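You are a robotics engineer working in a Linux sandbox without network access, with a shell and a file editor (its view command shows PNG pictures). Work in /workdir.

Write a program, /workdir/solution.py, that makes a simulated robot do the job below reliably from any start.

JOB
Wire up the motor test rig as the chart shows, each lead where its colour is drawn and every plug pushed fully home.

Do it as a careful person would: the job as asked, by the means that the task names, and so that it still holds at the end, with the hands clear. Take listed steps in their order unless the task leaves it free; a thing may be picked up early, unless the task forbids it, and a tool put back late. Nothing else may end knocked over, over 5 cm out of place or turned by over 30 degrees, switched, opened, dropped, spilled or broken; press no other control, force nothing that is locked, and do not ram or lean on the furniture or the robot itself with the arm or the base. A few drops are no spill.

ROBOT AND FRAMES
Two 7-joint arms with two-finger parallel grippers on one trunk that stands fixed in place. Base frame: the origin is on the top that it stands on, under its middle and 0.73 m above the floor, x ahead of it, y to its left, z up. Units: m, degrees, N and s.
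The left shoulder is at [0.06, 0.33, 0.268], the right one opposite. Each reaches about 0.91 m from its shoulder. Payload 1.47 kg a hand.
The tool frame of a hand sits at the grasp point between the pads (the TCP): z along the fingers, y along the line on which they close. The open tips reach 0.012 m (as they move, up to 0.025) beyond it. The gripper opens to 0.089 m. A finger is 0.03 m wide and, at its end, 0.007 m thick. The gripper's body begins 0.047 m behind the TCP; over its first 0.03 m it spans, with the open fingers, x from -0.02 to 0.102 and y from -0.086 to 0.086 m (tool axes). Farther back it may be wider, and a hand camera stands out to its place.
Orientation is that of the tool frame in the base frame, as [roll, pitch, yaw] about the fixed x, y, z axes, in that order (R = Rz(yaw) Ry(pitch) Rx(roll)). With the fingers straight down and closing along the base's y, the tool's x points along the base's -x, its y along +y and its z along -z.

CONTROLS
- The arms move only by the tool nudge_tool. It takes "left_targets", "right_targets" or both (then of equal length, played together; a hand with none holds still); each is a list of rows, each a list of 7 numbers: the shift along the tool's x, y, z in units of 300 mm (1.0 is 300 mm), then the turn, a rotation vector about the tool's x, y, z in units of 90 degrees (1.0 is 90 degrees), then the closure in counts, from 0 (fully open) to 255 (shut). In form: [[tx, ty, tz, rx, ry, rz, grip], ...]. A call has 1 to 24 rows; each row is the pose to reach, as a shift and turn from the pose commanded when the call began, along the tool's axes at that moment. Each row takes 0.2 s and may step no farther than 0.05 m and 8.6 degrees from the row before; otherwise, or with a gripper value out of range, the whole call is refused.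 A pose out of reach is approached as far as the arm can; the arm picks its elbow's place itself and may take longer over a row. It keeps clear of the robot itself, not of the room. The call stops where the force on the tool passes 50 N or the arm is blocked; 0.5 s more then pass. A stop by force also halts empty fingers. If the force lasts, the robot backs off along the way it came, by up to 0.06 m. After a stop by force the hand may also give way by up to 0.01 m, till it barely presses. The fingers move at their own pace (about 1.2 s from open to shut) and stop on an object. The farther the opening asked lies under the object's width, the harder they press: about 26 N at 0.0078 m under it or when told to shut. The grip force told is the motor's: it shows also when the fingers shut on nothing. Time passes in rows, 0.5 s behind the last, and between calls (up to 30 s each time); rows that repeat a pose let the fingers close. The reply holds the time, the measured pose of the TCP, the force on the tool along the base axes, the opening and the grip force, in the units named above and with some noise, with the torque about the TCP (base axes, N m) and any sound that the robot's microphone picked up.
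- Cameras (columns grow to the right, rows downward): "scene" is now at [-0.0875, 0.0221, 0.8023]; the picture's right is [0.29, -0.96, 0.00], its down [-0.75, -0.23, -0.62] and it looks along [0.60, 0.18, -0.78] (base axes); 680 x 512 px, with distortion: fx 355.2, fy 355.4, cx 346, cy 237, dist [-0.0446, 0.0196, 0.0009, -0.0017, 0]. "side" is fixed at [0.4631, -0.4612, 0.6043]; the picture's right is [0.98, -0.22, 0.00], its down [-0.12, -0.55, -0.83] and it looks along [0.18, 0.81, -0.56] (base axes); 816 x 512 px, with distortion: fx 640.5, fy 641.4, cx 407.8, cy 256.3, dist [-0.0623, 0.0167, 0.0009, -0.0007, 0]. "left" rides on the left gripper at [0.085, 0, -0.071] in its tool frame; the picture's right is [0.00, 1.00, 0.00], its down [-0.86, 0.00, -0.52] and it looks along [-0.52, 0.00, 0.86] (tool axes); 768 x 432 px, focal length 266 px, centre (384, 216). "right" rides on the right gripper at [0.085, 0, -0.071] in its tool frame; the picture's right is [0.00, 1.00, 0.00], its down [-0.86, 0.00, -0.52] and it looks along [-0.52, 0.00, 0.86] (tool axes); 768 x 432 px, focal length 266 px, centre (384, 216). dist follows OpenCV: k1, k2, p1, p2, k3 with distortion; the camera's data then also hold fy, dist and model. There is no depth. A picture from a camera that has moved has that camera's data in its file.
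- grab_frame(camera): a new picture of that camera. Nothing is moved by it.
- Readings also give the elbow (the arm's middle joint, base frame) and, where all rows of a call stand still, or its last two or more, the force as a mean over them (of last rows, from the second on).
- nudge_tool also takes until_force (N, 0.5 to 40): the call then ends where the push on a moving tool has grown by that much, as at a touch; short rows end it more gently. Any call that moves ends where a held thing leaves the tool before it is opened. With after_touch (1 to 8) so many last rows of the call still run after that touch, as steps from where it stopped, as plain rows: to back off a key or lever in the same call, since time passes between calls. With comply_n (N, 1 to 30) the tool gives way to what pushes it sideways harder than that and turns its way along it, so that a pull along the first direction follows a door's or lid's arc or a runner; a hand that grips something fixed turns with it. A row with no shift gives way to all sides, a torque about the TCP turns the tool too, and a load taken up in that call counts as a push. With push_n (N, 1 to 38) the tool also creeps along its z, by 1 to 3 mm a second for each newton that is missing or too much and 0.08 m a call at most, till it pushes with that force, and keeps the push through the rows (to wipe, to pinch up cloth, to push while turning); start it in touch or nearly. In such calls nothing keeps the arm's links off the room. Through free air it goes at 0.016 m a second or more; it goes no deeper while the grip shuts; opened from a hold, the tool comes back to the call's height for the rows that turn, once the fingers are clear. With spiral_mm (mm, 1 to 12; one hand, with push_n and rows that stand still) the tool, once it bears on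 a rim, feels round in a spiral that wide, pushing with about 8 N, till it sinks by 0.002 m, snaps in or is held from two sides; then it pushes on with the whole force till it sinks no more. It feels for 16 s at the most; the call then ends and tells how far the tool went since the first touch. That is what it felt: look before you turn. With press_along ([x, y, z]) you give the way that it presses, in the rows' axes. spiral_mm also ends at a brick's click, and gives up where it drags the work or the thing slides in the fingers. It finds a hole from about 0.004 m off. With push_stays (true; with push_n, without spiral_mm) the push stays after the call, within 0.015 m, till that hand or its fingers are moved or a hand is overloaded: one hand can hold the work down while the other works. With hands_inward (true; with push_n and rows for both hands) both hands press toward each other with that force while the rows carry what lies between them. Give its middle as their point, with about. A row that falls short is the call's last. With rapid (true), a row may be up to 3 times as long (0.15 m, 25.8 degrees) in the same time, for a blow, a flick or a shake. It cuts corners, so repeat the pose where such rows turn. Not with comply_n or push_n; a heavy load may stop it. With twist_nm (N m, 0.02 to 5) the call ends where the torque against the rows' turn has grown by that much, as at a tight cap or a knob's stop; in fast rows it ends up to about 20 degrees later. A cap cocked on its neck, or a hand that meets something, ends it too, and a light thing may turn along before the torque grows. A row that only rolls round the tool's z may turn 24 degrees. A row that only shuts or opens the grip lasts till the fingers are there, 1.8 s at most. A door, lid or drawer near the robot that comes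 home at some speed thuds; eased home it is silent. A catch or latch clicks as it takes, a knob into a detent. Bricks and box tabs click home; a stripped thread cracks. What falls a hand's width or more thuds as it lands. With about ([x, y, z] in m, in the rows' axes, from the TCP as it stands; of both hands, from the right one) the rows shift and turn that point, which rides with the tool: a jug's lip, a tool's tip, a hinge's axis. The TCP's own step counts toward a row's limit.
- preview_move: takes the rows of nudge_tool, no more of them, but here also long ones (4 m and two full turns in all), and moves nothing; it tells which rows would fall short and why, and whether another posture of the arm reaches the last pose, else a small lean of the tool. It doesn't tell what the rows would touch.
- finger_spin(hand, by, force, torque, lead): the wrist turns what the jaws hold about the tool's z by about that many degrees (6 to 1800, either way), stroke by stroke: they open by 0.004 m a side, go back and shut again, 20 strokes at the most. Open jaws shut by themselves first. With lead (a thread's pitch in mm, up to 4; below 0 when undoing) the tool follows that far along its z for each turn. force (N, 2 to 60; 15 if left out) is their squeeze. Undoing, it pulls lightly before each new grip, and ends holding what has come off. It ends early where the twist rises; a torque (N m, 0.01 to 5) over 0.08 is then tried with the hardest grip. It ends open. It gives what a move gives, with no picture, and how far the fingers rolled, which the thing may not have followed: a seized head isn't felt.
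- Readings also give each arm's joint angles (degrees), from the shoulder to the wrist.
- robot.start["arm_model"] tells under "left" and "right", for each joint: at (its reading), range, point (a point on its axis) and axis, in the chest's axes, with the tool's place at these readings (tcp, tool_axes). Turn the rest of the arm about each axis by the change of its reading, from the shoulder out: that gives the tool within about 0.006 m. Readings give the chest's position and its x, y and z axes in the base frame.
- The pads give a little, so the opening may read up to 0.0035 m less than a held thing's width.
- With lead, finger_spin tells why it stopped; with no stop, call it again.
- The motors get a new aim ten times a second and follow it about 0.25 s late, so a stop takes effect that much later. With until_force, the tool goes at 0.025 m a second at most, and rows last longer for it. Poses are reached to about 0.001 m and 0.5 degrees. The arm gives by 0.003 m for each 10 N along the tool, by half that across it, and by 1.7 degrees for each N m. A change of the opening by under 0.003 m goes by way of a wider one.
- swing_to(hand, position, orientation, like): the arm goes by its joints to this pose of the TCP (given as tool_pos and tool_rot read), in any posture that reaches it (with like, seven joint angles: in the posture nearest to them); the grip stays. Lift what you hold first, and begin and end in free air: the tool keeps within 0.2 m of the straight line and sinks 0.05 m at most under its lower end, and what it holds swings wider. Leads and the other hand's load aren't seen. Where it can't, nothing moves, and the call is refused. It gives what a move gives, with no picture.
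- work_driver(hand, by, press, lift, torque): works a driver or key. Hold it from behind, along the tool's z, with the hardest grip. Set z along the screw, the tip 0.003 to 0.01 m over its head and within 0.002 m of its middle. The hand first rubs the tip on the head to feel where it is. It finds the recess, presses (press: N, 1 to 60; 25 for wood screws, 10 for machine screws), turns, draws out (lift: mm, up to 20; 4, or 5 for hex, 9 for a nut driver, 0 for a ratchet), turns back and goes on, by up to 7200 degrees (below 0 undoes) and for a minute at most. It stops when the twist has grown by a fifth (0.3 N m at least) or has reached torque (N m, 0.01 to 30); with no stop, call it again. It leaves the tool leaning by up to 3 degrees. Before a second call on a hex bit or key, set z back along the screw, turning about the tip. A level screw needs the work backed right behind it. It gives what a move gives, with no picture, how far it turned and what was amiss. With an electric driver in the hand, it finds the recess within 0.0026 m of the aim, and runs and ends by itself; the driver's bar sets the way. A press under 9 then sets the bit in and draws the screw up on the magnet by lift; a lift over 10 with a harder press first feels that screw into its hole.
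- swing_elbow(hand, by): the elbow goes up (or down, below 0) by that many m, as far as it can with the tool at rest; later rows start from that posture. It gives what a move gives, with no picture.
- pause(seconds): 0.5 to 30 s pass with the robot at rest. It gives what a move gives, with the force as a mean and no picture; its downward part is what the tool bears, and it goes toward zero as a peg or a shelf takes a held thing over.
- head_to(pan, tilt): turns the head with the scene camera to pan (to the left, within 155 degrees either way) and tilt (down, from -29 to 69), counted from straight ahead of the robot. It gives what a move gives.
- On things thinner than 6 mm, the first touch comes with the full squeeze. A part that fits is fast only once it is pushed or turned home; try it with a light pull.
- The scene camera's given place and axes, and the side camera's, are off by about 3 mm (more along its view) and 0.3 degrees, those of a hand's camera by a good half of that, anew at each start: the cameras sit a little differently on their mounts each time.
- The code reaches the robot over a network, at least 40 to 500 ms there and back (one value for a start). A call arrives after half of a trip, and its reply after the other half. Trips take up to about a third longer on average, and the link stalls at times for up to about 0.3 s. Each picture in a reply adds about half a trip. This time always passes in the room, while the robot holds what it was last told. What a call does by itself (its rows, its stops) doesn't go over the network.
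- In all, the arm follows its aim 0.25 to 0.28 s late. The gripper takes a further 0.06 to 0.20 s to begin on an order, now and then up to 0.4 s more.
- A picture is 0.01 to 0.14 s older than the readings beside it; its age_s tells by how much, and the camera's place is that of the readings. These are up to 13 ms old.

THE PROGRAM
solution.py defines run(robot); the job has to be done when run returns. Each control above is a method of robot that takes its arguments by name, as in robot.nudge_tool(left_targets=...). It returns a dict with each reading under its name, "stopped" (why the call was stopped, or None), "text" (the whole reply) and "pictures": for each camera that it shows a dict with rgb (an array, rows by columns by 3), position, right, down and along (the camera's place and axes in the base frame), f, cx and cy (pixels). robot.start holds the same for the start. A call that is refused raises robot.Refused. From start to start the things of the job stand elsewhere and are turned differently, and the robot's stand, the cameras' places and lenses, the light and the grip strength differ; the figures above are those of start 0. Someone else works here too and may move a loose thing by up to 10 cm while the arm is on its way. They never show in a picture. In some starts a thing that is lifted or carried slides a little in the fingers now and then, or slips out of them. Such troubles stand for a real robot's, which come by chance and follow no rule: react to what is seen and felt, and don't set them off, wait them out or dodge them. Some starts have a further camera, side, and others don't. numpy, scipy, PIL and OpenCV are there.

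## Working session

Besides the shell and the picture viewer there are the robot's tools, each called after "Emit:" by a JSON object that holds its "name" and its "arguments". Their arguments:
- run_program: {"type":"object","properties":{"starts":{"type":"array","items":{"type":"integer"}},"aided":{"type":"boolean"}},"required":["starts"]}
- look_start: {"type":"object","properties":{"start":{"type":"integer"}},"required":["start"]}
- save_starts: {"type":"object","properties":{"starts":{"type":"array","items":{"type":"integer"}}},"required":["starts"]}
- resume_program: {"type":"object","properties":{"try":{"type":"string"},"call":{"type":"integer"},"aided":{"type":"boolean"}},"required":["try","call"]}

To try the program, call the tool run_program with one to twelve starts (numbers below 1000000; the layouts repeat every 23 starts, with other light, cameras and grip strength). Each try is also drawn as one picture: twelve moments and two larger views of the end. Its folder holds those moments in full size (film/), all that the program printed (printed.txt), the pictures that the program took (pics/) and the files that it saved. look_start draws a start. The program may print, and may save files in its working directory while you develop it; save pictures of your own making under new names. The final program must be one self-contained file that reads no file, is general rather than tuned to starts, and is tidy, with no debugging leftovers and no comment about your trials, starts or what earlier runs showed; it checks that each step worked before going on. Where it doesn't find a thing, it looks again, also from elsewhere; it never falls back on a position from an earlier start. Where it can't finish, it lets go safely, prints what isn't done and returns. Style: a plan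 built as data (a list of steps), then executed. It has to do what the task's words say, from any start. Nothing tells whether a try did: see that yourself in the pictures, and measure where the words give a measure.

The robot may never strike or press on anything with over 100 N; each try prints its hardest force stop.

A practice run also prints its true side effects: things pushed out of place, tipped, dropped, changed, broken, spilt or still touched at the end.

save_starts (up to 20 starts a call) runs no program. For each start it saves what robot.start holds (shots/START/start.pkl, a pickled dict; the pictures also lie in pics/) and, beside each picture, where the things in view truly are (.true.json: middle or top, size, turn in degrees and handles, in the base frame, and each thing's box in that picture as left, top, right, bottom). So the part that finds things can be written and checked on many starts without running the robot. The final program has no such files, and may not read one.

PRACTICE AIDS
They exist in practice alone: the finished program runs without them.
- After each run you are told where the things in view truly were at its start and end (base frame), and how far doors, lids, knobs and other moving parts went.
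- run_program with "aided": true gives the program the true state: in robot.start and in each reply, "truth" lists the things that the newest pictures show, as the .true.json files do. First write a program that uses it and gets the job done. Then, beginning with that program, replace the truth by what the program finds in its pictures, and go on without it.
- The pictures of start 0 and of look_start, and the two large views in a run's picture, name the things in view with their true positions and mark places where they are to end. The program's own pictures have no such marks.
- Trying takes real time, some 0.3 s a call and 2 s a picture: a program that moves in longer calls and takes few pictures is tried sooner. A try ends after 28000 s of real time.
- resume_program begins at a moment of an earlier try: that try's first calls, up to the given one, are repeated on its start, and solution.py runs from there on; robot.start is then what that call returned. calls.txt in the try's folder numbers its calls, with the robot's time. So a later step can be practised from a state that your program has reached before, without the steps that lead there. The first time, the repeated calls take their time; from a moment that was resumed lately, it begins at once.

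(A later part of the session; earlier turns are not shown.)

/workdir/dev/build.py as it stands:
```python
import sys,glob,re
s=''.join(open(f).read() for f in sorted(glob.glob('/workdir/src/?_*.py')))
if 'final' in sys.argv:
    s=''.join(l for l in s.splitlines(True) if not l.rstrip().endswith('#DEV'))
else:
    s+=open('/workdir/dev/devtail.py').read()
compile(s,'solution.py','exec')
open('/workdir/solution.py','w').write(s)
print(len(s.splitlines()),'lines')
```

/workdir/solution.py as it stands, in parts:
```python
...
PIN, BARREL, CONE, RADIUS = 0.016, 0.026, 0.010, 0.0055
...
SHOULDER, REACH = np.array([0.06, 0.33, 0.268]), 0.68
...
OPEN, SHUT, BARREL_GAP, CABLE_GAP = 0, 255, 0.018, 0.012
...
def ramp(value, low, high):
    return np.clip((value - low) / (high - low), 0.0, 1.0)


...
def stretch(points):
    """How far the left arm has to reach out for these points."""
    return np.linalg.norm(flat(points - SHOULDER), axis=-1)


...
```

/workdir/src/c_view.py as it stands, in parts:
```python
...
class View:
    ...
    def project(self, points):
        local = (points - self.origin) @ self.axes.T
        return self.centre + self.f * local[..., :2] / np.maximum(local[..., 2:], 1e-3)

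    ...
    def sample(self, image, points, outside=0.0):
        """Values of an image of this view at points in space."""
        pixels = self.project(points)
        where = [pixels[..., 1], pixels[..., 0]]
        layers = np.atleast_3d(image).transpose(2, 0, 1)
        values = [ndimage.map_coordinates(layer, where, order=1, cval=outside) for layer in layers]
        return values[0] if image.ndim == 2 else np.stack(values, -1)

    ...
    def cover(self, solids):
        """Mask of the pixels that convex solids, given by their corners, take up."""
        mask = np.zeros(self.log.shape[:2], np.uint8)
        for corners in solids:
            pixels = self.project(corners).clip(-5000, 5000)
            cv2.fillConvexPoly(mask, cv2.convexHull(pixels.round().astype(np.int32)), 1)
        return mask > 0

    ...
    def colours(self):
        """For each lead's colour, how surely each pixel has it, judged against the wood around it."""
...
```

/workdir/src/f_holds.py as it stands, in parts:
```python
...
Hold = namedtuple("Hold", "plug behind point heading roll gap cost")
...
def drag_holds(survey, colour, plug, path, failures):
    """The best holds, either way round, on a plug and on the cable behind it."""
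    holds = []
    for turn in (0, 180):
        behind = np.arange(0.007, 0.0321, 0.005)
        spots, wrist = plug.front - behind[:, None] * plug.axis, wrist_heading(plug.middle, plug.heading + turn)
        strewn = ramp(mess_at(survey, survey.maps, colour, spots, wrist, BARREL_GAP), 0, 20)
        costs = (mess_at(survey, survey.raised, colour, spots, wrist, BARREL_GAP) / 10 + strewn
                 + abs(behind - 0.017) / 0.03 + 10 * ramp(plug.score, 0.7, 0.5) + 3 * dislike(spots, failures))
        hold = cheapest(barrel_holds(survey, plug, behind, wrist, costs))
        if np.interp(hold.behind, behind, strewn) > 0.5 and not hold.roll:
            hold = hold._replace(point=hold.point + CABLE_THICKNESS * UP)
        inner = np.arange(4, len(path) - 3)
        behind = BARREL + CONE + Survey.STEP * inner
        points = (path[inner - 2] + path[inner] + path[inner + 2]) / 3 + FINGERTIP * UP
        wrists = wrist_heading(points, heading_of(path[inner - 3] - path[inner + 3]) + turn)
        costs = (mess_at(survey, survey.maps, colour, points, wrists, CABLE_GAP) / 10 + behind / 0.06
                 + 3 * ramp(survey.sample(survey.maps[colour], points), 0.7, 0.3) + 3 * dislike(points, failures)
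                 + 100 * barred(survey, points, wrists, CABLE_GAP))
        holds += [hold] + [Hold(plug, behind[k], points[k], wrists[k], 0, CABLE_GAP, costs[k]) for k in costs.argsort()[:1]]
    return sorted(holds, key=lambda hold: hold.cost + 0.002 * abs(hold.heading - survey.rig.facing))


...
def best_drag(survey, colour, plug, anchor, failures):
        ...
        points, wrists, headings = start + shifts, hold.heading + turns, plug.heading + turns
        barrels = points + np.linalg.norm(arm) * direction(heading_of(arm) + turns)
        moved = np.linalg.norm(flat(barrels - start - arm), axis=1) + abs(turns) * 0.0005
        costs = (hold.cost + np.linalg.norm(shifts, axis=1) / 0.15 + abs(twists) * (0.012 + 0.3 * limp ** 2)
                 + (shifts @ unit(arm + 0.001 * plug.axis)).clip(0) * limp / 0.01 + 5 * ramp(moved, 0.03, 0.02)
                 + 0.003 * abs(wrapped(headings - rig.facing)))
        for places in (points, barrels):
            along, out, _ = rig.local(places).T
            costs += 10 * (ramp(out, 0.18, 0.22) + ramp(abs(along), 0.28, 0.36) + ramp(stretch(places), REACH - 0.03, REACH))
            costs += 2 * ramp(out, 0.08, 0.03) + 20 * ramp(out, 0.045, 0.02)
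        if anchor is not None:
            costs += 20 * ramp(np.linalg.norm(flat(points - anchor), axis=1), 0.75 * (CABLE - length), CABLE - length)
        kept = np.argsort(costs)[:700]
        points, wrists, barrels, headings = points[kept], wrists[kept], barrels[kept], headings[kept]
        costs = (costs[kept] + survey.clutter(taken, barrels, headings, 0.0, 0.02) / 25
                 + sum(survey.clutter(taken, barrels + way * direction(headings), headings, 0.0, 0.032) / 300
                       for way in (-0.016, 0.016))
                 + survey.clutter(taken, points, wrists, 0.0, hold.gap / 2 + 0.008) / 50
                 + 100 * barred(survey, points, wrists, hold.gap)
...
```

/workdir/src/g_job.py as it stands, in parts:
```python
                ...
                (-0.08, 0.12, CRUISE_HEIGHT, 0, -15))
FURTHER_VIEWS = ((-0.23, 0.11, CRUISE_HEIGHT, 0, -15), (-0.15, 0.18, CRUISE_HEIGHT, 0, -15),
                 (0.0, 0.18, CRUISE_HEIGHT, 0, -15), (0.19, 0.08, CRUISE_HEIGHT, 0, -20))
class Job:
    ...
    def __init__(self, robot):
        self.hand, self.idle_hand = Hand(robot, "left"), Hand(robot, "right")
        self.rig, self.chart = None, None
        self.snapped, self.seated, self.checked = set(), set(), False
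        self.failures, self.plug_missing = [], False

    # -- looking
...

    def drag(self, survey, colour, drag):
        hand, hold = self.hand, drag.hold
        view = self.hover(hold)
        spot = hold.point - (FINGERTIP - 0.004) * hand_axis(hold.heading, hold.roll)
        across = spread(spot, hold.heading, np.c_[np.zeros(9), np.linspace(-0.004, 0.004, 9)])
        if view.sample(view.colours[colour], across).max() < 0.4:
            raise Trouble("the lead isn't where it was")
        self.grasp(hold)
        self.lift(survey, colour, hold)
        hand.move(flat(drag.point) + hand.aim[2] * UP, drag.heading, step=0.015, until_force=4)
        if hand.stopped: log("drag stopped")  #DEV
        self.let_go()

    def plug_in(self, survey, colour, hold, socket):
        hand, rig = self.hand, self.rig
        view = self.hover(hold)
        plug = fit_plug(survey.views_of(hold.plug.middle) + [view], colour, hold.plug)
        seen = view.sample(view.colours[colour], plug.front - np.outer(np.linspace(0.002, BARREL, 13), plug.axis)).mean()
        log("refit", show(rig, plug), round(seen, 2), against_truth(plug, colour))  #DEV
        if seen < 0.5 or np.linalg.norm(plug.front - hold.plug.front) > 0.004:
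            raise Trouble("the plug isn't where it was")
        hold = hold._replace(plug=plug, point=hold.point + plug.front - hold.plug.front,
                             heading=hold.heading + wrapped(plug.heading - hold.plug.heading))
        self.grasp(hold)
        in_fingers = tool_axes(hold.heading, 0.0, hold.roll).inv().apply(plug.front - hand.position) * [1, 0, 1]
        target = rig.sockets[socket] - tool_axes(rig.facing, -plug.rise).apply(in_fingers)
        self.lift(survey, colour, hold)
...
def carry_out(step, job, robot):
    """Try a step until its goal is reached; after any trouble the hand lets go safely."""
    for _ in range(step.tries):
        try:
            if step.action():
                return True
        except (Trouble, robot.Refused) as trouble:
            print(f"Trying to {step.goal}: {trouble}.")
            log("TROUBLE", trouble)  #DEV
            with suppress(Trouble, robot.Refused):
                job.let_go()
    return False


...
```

```bash
cd /workdir && python3 - <<'EOF'
import re
def edit(p,*pairs):
    s=open(p).read()
    for a,b in pairs:
        assert a in s,(p,a)
        s=s.replace(a,b)
    open(p,'w').write(s)
edit('src/f_holds.py',
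 ('''        holds += [hold] + [Hold(plug, behind[k], points[k], wrists[k], 0, CABLE_GAP, costs[k]) for k in costs.argsort()[:1]]
''','''        holds.append(hold)
        holds += [Hold(plug, behind[k], points[k], wrists[k], 0, CABLE_GAP, costs[k]) for k in costs.argsort()[:1]]
'''),
 ('''            costs += 10 * (ramp(out, 0.18, 0.22) + ramp(abs(along), 0.28, 0.36) + ramp(stretch(places), REACH - 0.03, REACH))
            costs += 2 * ramp(out, 0.08, 0.03) + 20 * ramp(out, 0.045, 0.02)
''','''            costs += 10 * ramp(abs(along), 0.28, 0.36) + 10 * ramp(stretch(places), REACH - 0.03, REACH)
            costs += 10 * ramp(out, 0.18, 0.22) + 2 * ramp(out, 0.08, 0.03) + 20 * ramp(out, 0.045, 0.02)
'''))
edit('src/c_view.py',('''        for corners in solids:
            pixels = self.project(corners).clip''','''        for solid in solids:
            pixels = self.project(solid).clip'''))
edit('src/g_job.py',
 ('''        seen = view.sample(view.colours[colour], plug.front - np.outer(np.linspace(0.002, BARREL, 13), plug.axis)).mean()
''','''        barrel = plug.front - np.outer(np.linspace(0.002, BARREL, 13), plug.axis)
        seen = view.sample(view.colours[colour], barrel).mean()
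'''),
 ('''        except (Trouble, robot.Refused) as trouble:''','''        except (Trouble, ValueError, robot.Refused) as trouble:'''),
 ('''    def drag(self, survey, colour, drag):
''','''    def drag(self, survey, colour, drag):
        """Take a lead by its plug or its cable and lay it down at a clearer place."""
'''),
 ('''    def plug_in(self, survey, colour, hold, socket):
''','''    def plug_in(self, survey, colour, hold, socket):
        """Check that a plug still lies there, carry it to its socket and push it home."""
'''),
 ('''        self.snapped, self.seated, self.checked = set(), set(), False
        self.failures, self.plug_missing = [], False
''','''        # The sockets whose plugs have snapped in, and those of them that no look has found undone.
        self.snapped, self.seated = set(), set()
        self.checked, self.plug_missing = False, False
        # Holds that didn't get a plug into its socket.
        self.failures = []
'''),
 ('''FURTHER_VIEWS = ''','''# Added to the survey while a plug can't be found.
FURTHER_VIEWS = '''))
EOF
python3 dev/build.py final && awk 'length>120' solution.py; python3 -c "import solution" && md5sum solution.py && rm -rf backup/src_final1 && cp -r src backup/src_final1 && cp solution.py backup/solution_final1.py; grep -n "#" solution.py | grep -v -- "-----" | cut -c1-140
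```

```text
1206 lines
c164b29748189a16b19445af367d65cc  solution.py
20:# A plug's parts, and the cable between two plugs.
23:# A box with its two sockets; the sockets' true places are measured.
26:# The hand, in its tool frame: how far the nearly shut fingers reach, and its camera.
31:# The left shoulder, and how far the wrist may reach down to the table with the upper arm clear of the chart.
33:# How far the arm gives for each newton.
35:# Closures in counts, and how far the fingers open to take a barrel and a cable.
37:# Heights of the tool's point: clear of the seated plugs, and clear of all on the boxes.
917:# Where the hand stands to look for the rig: place, heading, lean.
920:# Where it stands to look at the rig: along the row, out from it, height, turn from facing it, lean.
928:# Added to the survey while a plug can't be found.
939:        # The sockets whose plugs have snapped in, and those of them that no look has found undone.
942:        # Holds that didn't get a plug into its socket.
945:    # -- looking
975:    # -- the plan's steps; each tells whether its goal is reached
1019:    # -- handling the leads
```

Emit:
{"name": "run_program", "arguments": {"starts": [46,47,48,49,50,51,52,53,54,55,56,57]}}

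```text
start 46: the program ran to its end; ended at 1550 s after 874 calls; force stops 0; side effects: none; picture: runs/027_start46/film.png
truly, at the start (base frame, m): red test lead middle [0.423, 0.081, 0.005]; red test plug middle [0.536, 0.098, 0.006], turned 176.0 degrees; red test plug middle [0.525, 0.139, 0.006], turned -154.0 degrees; yellow test lead middle [0.427, 0.08, 0.004]; yellow test plug middle [0.483, 0.181, 0.006], turned 73.0 degrees; yellow test plug middle [0.444, 0.195, 0.006], turned -176.0 degrees; green test lead middle [0.719, 0.436, 0.002]; green test plug middle [0.619, 0.345, 0.006], turned 50.0 degrees; green test plug middle [0.596, 0.38, 0.006], turned 33.0 degrees; black test lead middle [0.638, 0.324, 0.002]; black test plug middle [0.561, 0.225, 0.006], turned 84.0 degrees; black test plug middle [0.524, 0.245, 0.006], turned 44.0 degrees; wiring chart middle [0.337, 0.504, 0.133], turned 46.0 degrees
truly, at the end (base frame, m): red test lead middle [0.467, 0.147, 0.023]; red test plug middle [0.462, 0.286, 0.042], turned 45.0 degrees; red test plug middle [0.328, 0.151, 0.042], turned 63.0 degrees; yellow test lead middle [0.518, 0.25, 0.031]; yellow test plug middle [0.521, 0.344, 0.042], turned -114.0 degrees; yellow test plug middle [0.366, 0.19, 0.042], turned -115.0 degrees; green test lead middle [0.685, 0.324, 0.019]; green test plug middle [0.559, 0.382, 0.042], turned 43.0 degrees; green test plug middle [0.617, 0.44, 0.042], turned 41.0 degrees; black test lead middle [0.601, 0.324, 0.025]; black test plug middle [0.444, 0.247, 0.006], turned 120.0 degrees; black test plug middle [0.655, 0.478, 0.042], turned 50.0 degrees; wiring chart middle [0.337, 0.504, 0.133], turned 46.0 degrees
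Trying to wire the green lead: something lies under the fingers.
Trying to wire the green lead: something lies under the fingers.
Trying to wire the black lead: the fingers can't get at it.
Trying to wire the black lead: the fingers can't get at it.
Trying to wire the black lead: the fingers can't get at it.
Trying to wire the black lead: the fingers can't get at it.
Trying to wire the black lead: the fingers can't get at it.
Trying to wire the red lead: the fingers didn't close on what they should.
Trying to wire the red lead: the fingers didn't close on what they should.
Trying to wire the black lead: the fingers can't get at it.
Trying to wire the black lead: the fingers can't get at it.
Trying to wire the black lead: the fingers can't get at it.
Trying to wire the black lead: the fingers can't get at it.
Trying to wire the black lead: the fingers can't get at it.
Trying to wire the black lead: the fingers can't get at it.
Trying to wire the black lead: the fingers can't get at it.
Trying to wire the black lead: the fingers can't get at it.
Trying to wire the black lead: the fingers can't get at it.
Trying to wire the black lead: the fingers can't get at it.
Trying to wire the black lead: the fingers can't get at it.
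Trying to wire the black lead: the fingers can't get at it.
Trying to wire the black lead: the fingers can't get at it.
Trying to wire the black lead: the fingers can't get at it.
Not done: wire the black lead; see all plugs sit in their sockets.

start 47: the program ran to its end; ended at 795 s after 424 calls; force stops 0; side effects: none; picture: runs/027_start47/film.png
truly, at the start (base frame, m): red test lead middle [0.491, 0.119, 0.002]; red test plug middle [0.594, 0.173, 0.006], turned -132.0 degrees; red test plug middle [0.568, 0.206, 0.006], turned -174.0 degrees; yellow test lead middle [0.34, 0.122, 0.002]; yellow test plug middle [0.448, 0.162, 0.006], turned -133.0 degrees; yellow test plug middle [0.427, 0.198, 0.006], turned -163.0 degrees; green test lead middle [0.726, 0.479, 0.002]; green test plug middle [0.656, 0.363, 0.006], turned 62.0 degrees; green test plug middle [0.623, 0.39, 0.006], turned 49.0 degrees; black test lead middle [0.804, 0.425, 0.002]; black test plug middle [0.731, 0.31, 0.006], turned 61.0 degrees; black test plug middle [0.7, 0.338, 0.006], turned 48.0 degrees; wiring chart middle [0.333, 0.521, 0.133], turned 51.0 degrees
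truly, at the end (base frame, m): red test lead middle [0.504, 0.186, 0.029]; red test plug middle [0.498, 0.321, 0.042], turned 33.0 degrees; red test plug middle [0.364, 0.187, 0.042], turned -136.0 degrees; yellow test lead middle [0.501, 0.222, 0.031]; yellow test plug middle [0.556, 0.379, 0.042], turned 26.0 degrees; yellow test plug middle [0.402, 0.224, 0.042], turned -128.0 degrees; green test lead middle [0.722, 0.36, 0.02]; green test plug middle [0.594, 0.417, 0.042], turned -129.0 degrees; green test plug middle [0.652, 0.475, 0.042], turned 43.0 degrees; black test lead middle [0.644, 0.332, 0.027]; black test plug middle [0.46, 0.283, 0.042], turned 53.0 degrees; black test plug middle [0.69, 0.513, 0.042], turned -10.0 degrees; wiring chart middle [0.333, 0.521, 0.133], turned 51.0 degrees
Trying to wire the red lead: the left hand didn't get through (stopped in row 8 (left hand): the force on the tool changed by as much as was asked; the commanded pose now lies on the row's line, as far along as the tool got).
All eight plugs are home, as the chart shows.

start 48: the program ran to its end; ended at 633 s after 394 calls; force stops 0; side effects: none; picture: runs/027_start48/film.png
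truly, at the start (base frame, m): red test lead middle [0.482, 0.104, 0.002]; red test plug middle [0.586, 0.156, 0.006], turned -134.0 degrees; red test plug middle [0.561, 0.189, 0.006], turned -175.0 degrees; yellow test lead middle [0.408, 0.148, 0.002]; yellow test plug middle [0.51, 0.203, 0.006], turned -124.0 degrees; yellow test plug middle [0.484, 0.236, 0.006], turned -155.0 degrees; green test lead middle [0.7, 0.474, 0.003]; green test plug middle [0.634, 0.365, 0.006], turned -159.0 degrees; green test plug middle [0.596, 0.376, 0.006], turned 60.0 degrees; black test lead middle [0.719, 0.401, 0.003]; black test plug middle [0.681, 0.267, 0.006], turned -7.0 degrees; black test plug middle [0.647, 0.291, 0.006], turned -17.0 degrees; wiring chart middle [0.333, 0.476, 0.133], turned 47.0 degrees
truly, at the end (base frame, m): red test lead middle [0.505, 0.185, 0.026]; red test plug middle [0.498, 0.321, 0.042], turned -1.0 degrees; red test plug middle [0.363, 0.187, 0.042], turned -135.0 degrees; yellow test lead middle [0.536, 0.225, 0.024]; yellow test plug middle [0.556, 0.378, 0.042], turned 39.0 degrees; yellow test plug middle [0.402, 0.224, 0.042], turned 37.0 degrees; green test lead middle [0.717, 0.409, 0.018]; green test plug middle [0.594, 0.417, 0.042], turned -134.0 degrees; green test plug middle [0.652, 0.475, 0.042], turned 44.0 degrees; black test lead middle [0.651, 0.334, 0.024]; black test plug middle [0.46, 0.283, 0.042], turned -139.0 degrees; black test plug middle [0.69, 0.513, 0.042], turned -128.0 degrees; wiring chart middle [0.333, 0.476, 0.133], turned 47.0 degrees
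All eight plugs are home, as the chart shows.

start 49: the program ran to its end; ended at 695 s after 417 calls; force stops 0; side effects: none; picture: runs/027_start49/film.png
truly, at the start (base frame, m): red test lead middle [0.473, 0.137, 0.003]; red test plug middle [0.59, 0.153, 0.006], turned -114.0 degrees; red test plug middle [0.576, 0.185, 0.006], turned -53.0 degrees; yellow test lead middle [0.451, 0.187, 0.003]; yellow test plug middle [0.543, 0.259, 0.006], turned -53.0 degrees; yellow test plug middle [0.51, 0.284, 0.006], turned -76.0 degrees; green test lead middle [0.72, 0.509, 0.002]; green test plug middle [0.658, 0.393, 0.006], turned 68.0 degrees; green test plug middle [0.621, 0.413, 0.006], turned 60.0 degrees; black test lead middle [0.775, 0.323, 0.002]; black test plug middle [0.684, 0.222, 0.006], turned 51.0 degrees; black test plug middle [0.658, 0.254, 0.006], turned 38.0 degrees; wiring chart middle [0.314, 0.489, 0.133], turned 37.0 degrees
truly, at the end (base frame, m): red test lead middle [0.466, 0.209, 0.034]; red test plug middle [0.498, 0.321, 0.042], turned -134.0 degrees; red test plug middle [0.363, 0.187, 0.042], turned 175.0 degrees; yellow test lead middle [0.544, 0.235, 0.021]; yellow test plug middle [0.556, 0.379, 0.042], turned -124.0 degrees; yellow test plug middle [0.402, 0.225, 0.042], turned -134.0 degrees; green test lead middle [0.702, 0.343, 0.017]; green test plug middle [0.594, 0.417, 0.042], turned 43.0 degrees; green test plug middle [0.652, 0.475, 0.042], turned 52.0 degrees; black test lead middle [0.646, 0.328, 0.024]; black test plug middle [0.46, 0.283, 0.042], turned -100.0 degrees; black test plug middle [0.69, 0.513, 0.042], turned 33.0 degrees; wiring chart middle [0.314, 0.489, 0.133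], turned 37.0 degrees
Trying to wire the green lead: the lead is caught.
All eight plugs are home, as the chart shows.

start 50: the program ran to its end; ended at 525 s after 339 calls; force stops 0; side effects: none; picture: runs/027_start50/film.png
truly, at the start (base frame, m): red test lead middle [0.439, 0.07, 0.002]; red test plug middle [0.552, 0.098, 0.006], turned -146.0 degrees; red test plug middle [0.534, 0.136, 0.006], turned 173.0 degrees; yellow test lead middle [0.48, 0.197, 0.002]; yellow test plug middle [0.592, 0.228, 0.006], turned -138.0 degrees; yellow test plug middle [0.574, 0.265, 0.006], turned -168.0 degrees; green test lead middle [0.723, 0.492, 0.002]; green test plug middle [0.661, 0.371, 0.006], turned 66.0 degrees; green test plug middle [0.627, 0.396, 0.006], turned 53.0 degrees; black test lead middle [0.782, 0.379, 0.002]; black test plug middle [0.691, 0.278, 0.006], turned 51.0 degrees; black test plug middle [0.665, 0.31, 0.006], turned 38.0 degrees; wiring chart middle [0.314, 0.515, 0.133], turned 51.0 degrees
truly, at the end (base frame, m): red test lead middle [0.503, 0.181, 0.023]; red test plug middle [0.498, 0.321, 0.042], turned -157.0 degrees; red test plug middle [0.363, 0.187, 0.042], turned -136.0 degrees; yellow test lead middle [0.546, 0.234, 0.022]; yellow test plug middle [0.556, 0.379, 0.042], turned -125.0 degrees; yellow test plug middle [0.402, 0.225, 0.042], turned -142.0 degrees; green test lead middle [0.717, 0.356, 0.017]; green test plug middle [0.594, 0.417, 0.042], turned -147.0 degrees; green test plug middle [0.652, 0.475, 0.042], turned 44.0 degrees; black test lead middle [0.645, 0.328, 0.024]; black test plug middle [0.46, 0.283, 0.042], turned 150.0 degrees; black test plug middle [0.69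, 0.513, 0.042], turned 38.0 degrees; wiring chart middle [0.314, 0.515, 0.133], turned 51.0 degrees
All eight plugs are home, as the chart shows.

start 51: the program ran to its end; ended at 48 s after 29 calls; force stops 0; side effects: none; picture: runs/027_start51/film.png
truly, at the start (base frame, m): red test lead middle [0.502, 0.092, 0.002]; red test plug middle [0.59, 0.168, 0.006], turned -120.0 degrees; red test plug middle [0.558, 0.194, 0.006], turned -161.0 degrees; yellow test lead middle [0.373, 0.106, 0.002]; yellow test plug middle [0.481, 0.15, 0.006], turned -131.0 degrees; yellow test plug middle [0.458, 0.185, 0.006], turned -161.0 degrees; green test lead middle [0.709, 0.475, 0.002]; green test plug middle [0.635, 0.361, 0.006], turned 60.0 degrees; green test plug middle [0.604, 0.389, 0.006], turned 47.0 degrees; black test lead middle [0.779, 0.332, 0.002]; black test plug middle [0.673, 0.246, 0.006], turned 39.0 degrees; black test plug middle [0.652, 0.283, 0.006], turned 29.0 degrees; wiring chart middle [0.317, 0.485, 0.133], turned 44.0 degrees
truly, at the end (base frame, m): red test lead middle [0.502, 0.092, 0.002]; red test plug middle [0.59, 0.168, 0.006], turned -120.0 degrees; red test plug middle [0.558, 0.194, 0.006], turned -161.0 degrees; yellow test lead middle [0.373, 0.106, 0.002]; yellow test plug middle [0.481, 0.15, 0.006], turned -131.0 degrees; yellow test plug middle [0.458, 0.185, 0.006], turned -161.0 degrees; green test lead middle [0.709, 0.475, 0.002]; green test plug middle [0.635, 0.361, 0.006], turned 60.0 degrees; green test plug middle [0.604, 0.389, 0.006], turned 47.0 degrees; black test lead middle [0.779, 0.332, 0.002]; black test plug middle [0.673, 0.246, 0.006], turned 39.0 degrees; black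 test plug middle [0.652, 0.283, 0.006], turned 29.0 degrees; wiring chart middle [0.317, 0.485, 0.133], turned 44.0 degrees
No lead is wired.
Not done: read the chart.

start 52: the program ran to its end; ended at 664 s after 345 calls; force stops 0; side effects: none; picture: runs/027_start52/film.png
truly, at the start (base frame, m): red test lead middle [0.445, 0.053, 0.002]; red test plug middle [0.548, 0.107, 0.006], turned -133.0 degrees; red test plug middle [0.522, 0.14, 0.006], turned -174.0 degrees; yellow test lead middle [0.414, 0.127, 0.002]; yellow test plug middle [0.49, 0.214, 0.006], turned -104.0 degrees; yellow test plug middle [0.454, 0.236, 0.006], turned -135.0 degrees; green test lead middle [0.673, 0.362, 0.002]; green test plug middle [0.578, 0.262, 0.006], turned 41.0 degrees; green test plug middle [0.557, 0.299, 0.006], turned 27.0 degrees; black test lead middle [0.806, 0.411, 0.002]; black test plug middle [0.733, 0.296, 0.006], turned 61.0 degrees; black test plug middle [0.701, 0.324, 0.006], turned 48.0 degrees; wiring chart middle [0.375, 0.538, 0.133], turned 47.0 degrees
truly, at the end (base frame, m): red test lead middle [0.503, 0.181, 0.023]; red test plug middle [0.498, 0.321, 0.042], turned 178.0 degrees; red test plug middle [0.364, 0.187, 0.042], turned 79.0 degrees; yellow test lead middle [0.546, 0.232, 0.021]; yellow test plug middle [0.556, 0.379, 0.042], turned -128.0 degrees; yellow test plug middle [0.402, 0.225, 0.042], turned 53.0 degrees; green test lead middle [0.733, 0.423, 0.017]; green test plug middle [0.594, 0.417, 0.042], turned -132.0 degrees; green test plug middle [0.652, 0.475, 0.042], turned -138.0 degrees; black test lead middle [0.644, 0.329, 0.022]; black test plug middle [0.46, 0.283, 0.042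], turned -140.0 degrees; black test plug middle [0.69, 0.513, 0.042], turned -105.0 degrees; wiring chart middle [0.375, 0.538, 0.133], turned 47.0 degrees
All eight plugs are home, as the chart shows.

start 53: the program ran to its end; ended at 806 s after 428 calls; force stops 0; side effects: none; picture: runs/027_start53/film.png
truly, at the start (base frame, m): red test lead middle [0.526, 0.121, 0.003]; red test plug middle [0.632, 0.18, 0.006], turned -64.0 degrees; red test plug middle [0.597, 0.204, 0.006], turned -56.0 degrees; yellow test lead middle [0.466, 0.139, 0.003]; yellow test plug middle [0.544, 0.211, 0.006], turned 75.0 degrees; yellow test plug middle [0.528, 0.244, 0.006], turned -103.0 degrees; green test lead middle [0.703, 0.484, 0.003]; green test plug middle [0.644, 0.364, 0.006], turned 57.0 degrees; green test plug middle [0.609, 0.387, 0.006], turned 57.0 degrees; black test lead middle [0.768, 0.447, 0.002]; black test plug middle [0.734, 0.316, 0.006], turned 79.0 degrees; black test plug middle [0.696, 0.332, 0.006], turned 66.0 degrees; wiring chart middle [0.391, 0.547, 0.133], turned 45.0 degrees
truly, at the end (base frame, m): red test lead middle [0.477, 0.18, 0.033]; red test plug middle [0.498, 0.321, 0.042], turned -127.0 degrees; red test plug middle [0.363, 0.187, 0.042], turned -135.0 degrees; yellow test lead middle [0.546, 0.233, 0.021]; yellow test plug middle [0.556, 0.379, 0.042], turned -132.0 degrees; yellow test plug middle [0.402, 0.225, 0.042], turned -123.0 degrees; green test lead middle [0.72, 0.36, 0.019]; green test plug middle [0.594, 0.417, 0.042], turned -124.0 degrees; green test plug middle [0.652, 0.475, 0.042], turned 44.0 degrees; black test lead middle [0.642, 0.331, 0.026]; black test plug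 middle [0.46, 0.283, 0.042], turned -134.0 degrees; black test plug middle [0.69, 0.513, 0.042], turned 43.0 degrees; wiring chart middle [0.391, 0.547, 0.133], turned 45.0 degrees
All eight plugs are home, as the chart shows.

start 54: the program ran to its end; ended at 761 s after 405 calls; force stops 0; side effects: none; picture: runs/027_start54/film.png
truly, at the start (base frame, m): red test lead middle [0.465, 0.081, 0.002]; red test plug middle [0.559, 0.149, 0.006], turned -124.0 degrees; red test plug middle [0.529, 0.178, 0.006], turned -166.0 degrees; yellow test lead middle [0.472, 0.207, 0.002]; yellow test plug middle [0.565, 0.276, 0.006], turned -116.0 degrees; yellow test plug middle [0.534, 0.305, 0.006], turned -147.0 degrees; green test lead middle [0.708, 0.438, 0.003]; green test plug middle [0.636, 0.323, 0.006], turned -131.0 degrees; green test plug middle [0.604, 0.35, 0.006], turned 56.0 degrees; black test lead middle [0.686, 0.34, 0.003]; black test plug middle [0.657, 0.207, 0.006], turned 145.0 degrees; black test plug middle [0.618, 0.223, 0.006], turned 147.0 degrees; wiring chart middle [0.351, 0.545, 0.133], turned 47.0 degrees
truly, at the end (base frame, m): red test lead middle [0.502, 0.186, 0.024]; red test plug middle [0.498, 0.321, 0.042], turned -130.0 degrees; red test plug middle [0.363, 0.187, 0.042], turned 158.0 degrees; yellow test lead middle [0.547, 0.233, 0.023]; yellow test plug middle [0.556, 0.379, 0.042], turned -176.0 degrees; yellow test plug middle [0.402, 0.225, 0.042], turned -136.0 degrees; green test lead middle [0.704, 0.371, 0.015]; green test plug middle [0.594, 0.417, 0.042], turned -118.0 degrees; green test plug middle [0.652, 0.475, 0.042], turned 32.0 degrees; black test lead middle [0.646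, 0.333, 0.023]; black test plug middle [0.46, 0.283, 0.042], turned -84.0 degrees; black test plug middle [0.69, 0.513, 0.042], turned 68.0 degrees; wiring chart middle [0.351, 0.545, 0.133], turned 47.0 degrees
All eight plugs are home, as the chart shows.

start 55: the program ran to its end; ended at 594 s after 346 calls; force stops 0; side effects: none; picture: runs/027_start55/film.png
truly, at the start (base frame, m): red test lead middle [0.456, 0.091, 0.002]; red test plug middle [0.567, 0.128, 0.006], turned -142.0 degrees; red test plug middle [0.546, 0.164, 0.006], turned 177.0 degrees; yellow test lead middle [0.439, 0.194, 0.002]; yellow test plug middle [0.54, 0.252, 0.006], turned -123.0 degrees; yellow test plug middle [0.513, 0.284, 0.006], turned -154.0 degrees; green test lead middle [0.73, 0.497, 0.002]; green test plug middle [0.66, 0.38, 0.006], turned 63.0 degrees; green test plug middle [0.628, 0.406, 0.006], turned 50.0 degrees; black test lead middle [0.767, 0.385, 0.002]; black test plug middle [0.677, 0.283, 0.006], turned 52.0 degrees; black test plug middle [0.65, 0.315, 0.006], turned 39.0 degrees; wiring chart middle [0.325, 0.518, 0.133], turned 50.0 degrees
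truly, at the end (base frame, m): red test lead middle [0.503, 0.181, 0.023]; red test plug middle [0.498, 0.321, 0.042], turned -159.0 degrees; red test plug middle [0.364, 0.187, 0.042], turned -146.0 degrees; yellow test lead middle [0.545, 0.235, 0.023]; yellow test plug middle [0.556, 0.379, 0.042], turned -149.0 degrees; yellow test plug middle [0.402, 0.225, 0.042], turned -116.0 degrees; green test lead middle [0.712, 0.35, 0.017]; green test plug middle [0.594, 0.417, 0.042], turned -130.0 degrees; green test plug middle [0.652, 0.475, 0.042], turned 45.0 degrees; black test lead middle [0.646, 0.328, 0.025]; black test plug middle [0.46, 0.283, 0.042], turned 58.0 degrees; black test plug middle [0.69, 0.513, 0.042], turned -53.0 degrees; wiring chart middle [0.325, 0.518, 0.133], turned 50.0 degrees
All eight plugs are home, as the chart shows.

start 56: the program ran to its end; ended at 591 s after 406 calls; force stops 0; side effects: none; picture: runs/027_start56/film.png
truly, at the start (base frame, m): red test lead middle [0.536, 0.092, 0.002]; red test plug middle [0.629, 0.16, 0.006], turned -124.0 degrees; red test plug middle [0.599, 0.189, 0.006], turned -165.0 degrees; yellow test lead middle [0.439, 0.124, 0.002]; yellow test plug middle [0.536, 0.187, 0.006], turned -120.0 degrees; yellow test plug middle [0.507, 0.218, 0.006], turned -150.0 degrees; green test lead middle [0.662, 0.418, 0.002]; green test plug middle [0.594, 0.3, 0.006], turned 63.0 degrees; green test plug middle [0.561, 0.326, 0.006], turned 51.0 degrees; black test lead middle [0.756, 0.362, 0.002]; black test plug middle [0.671, 0.257, 0.006], turned 54.0 degrees; black test plug middle [0.642, 0.288, 0.006], turned 41.0 degrees; wiring chart middle [0.369, 0.519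, 0.133], turned 50.0 degrees
truly, at the end (base frame, m): red test lead middle [0.501, 0.183, 0.024]; red test plug middle [0.498, 0.321, 0.042], turned -131.0 degrees; red test plug middle [0.363, 0.187, 0.042], turned -137.0 degrees; yellow test lead middle [0.546, 0.233, 0.021]; yellow test plug middle [0.556, 0.379, 0.042], turned 61.0 degrees; yellow test plug middle [0.402, 0.225, 0.042], turned -126.0 degrees; green test lead middle [0.722, 0.387, 0.017]; green test plug middle [0.594, 0.417, 0.042], turned -136.0 degrees; green test plug middle [0.652, 0.475, 0.042], turned 46.0 degrees; black test lead middle [0.645, 0.329, 0.022]; black test plug middle [0.46, 0.283, 0.042], turned 66.0 degrees; black test plug middle [0.69, 0.513, 0.042], turned -139.0 degrees; wiring chart middle [0.369, 0.519, 0.133], turned 50.0 degrees
All eight plugs are home, as the chart shows.

start 57: the program ran to its end; ended at 530 s after 332 calls; force stops 0; side effects: none; picture: runs/027_start57/film.png
truly, at the start (base frame, m): red test lead middle [0.523, 0.064, 0.002]; red test plug middle [0.589, 0.16, 0.006], turned -84.0 degrees; red test plug middle [0.551, 0.177, 0.006], turned -137.0 degrees; yellow test lead middle [0.406, 0.107, 0.002]; yellow test plug middle [0.49, 0.186, 0.006], turned -110.0 degrees; yellow test plug middle [0.456, 0.211, 0.006], turned -140.0 degrees; green test lead middle [0.708, 0.388, 0.003]; green test plug middle [0.589, 0.314, 0.006], turned -46.0 degrees; green test plug middle [0.581, 0.359, 0.006], turned -53.0 degrees; black test lead middle [0.741, 0.368, 0.003]; black test plug middle [0.66, 0.261, 0.006], turned 27.0 degrees; black test plug middle [0.631, 0.288, 0.006], turned 142.0 degrees;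 wiring chart middle [0.346, 0.493, 0.133], turned 45.0 degrees
truly, at the end (base frame, m): red test lead middle [0.503, 0.182, 0.023]; red test plug middle [0.498, 0.321, 0.042], turned -144.0 degrees; red test plug middle [0.363, 0.187, 0.042], turned -143.0 degrees; yellow test lead middle [0.547, 0.233, 0.022]; yellow test plug middle [0.556, 0.379, 0.042], turned -145.0 degrees; yellow test plug middle [0.402, 0.225, 0.042], turned -135.0 degrees; green test lead middle [0.722, 0.362, 0.017]; green test plug middle [0.594, 0.417, 0.042], turned 47.0 degrees; green test plug middle [0.652, 0.475, 0.042], turned 45.0 degrees; black test lead middle [0.645, 0.329, 0.022]; black test plug middle [0.46, 0.283, 0.042], turned 84.0 degrees; black test plug middle [0.69, 0.513, 0.042], turned -142.0 degrees; wiring chart middle [0.346, 0.493, 0.133], turned 45.0 degrees
All eight plugs are home, as the chart shows.
```

```bash
cd /workdir && ls && wc -l src/*.py
```

```text
backup
dev
pics
runs
shots
solution.py
src
start0
view
   86 src/a_head.py
  136 src/b_motion.py
  113 src/c_view.py
  197 src/d_rig.py
  258 src/e_plugs.py
  129 src/f_holds.py
  309 src/g_job.py
 1228 total
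```

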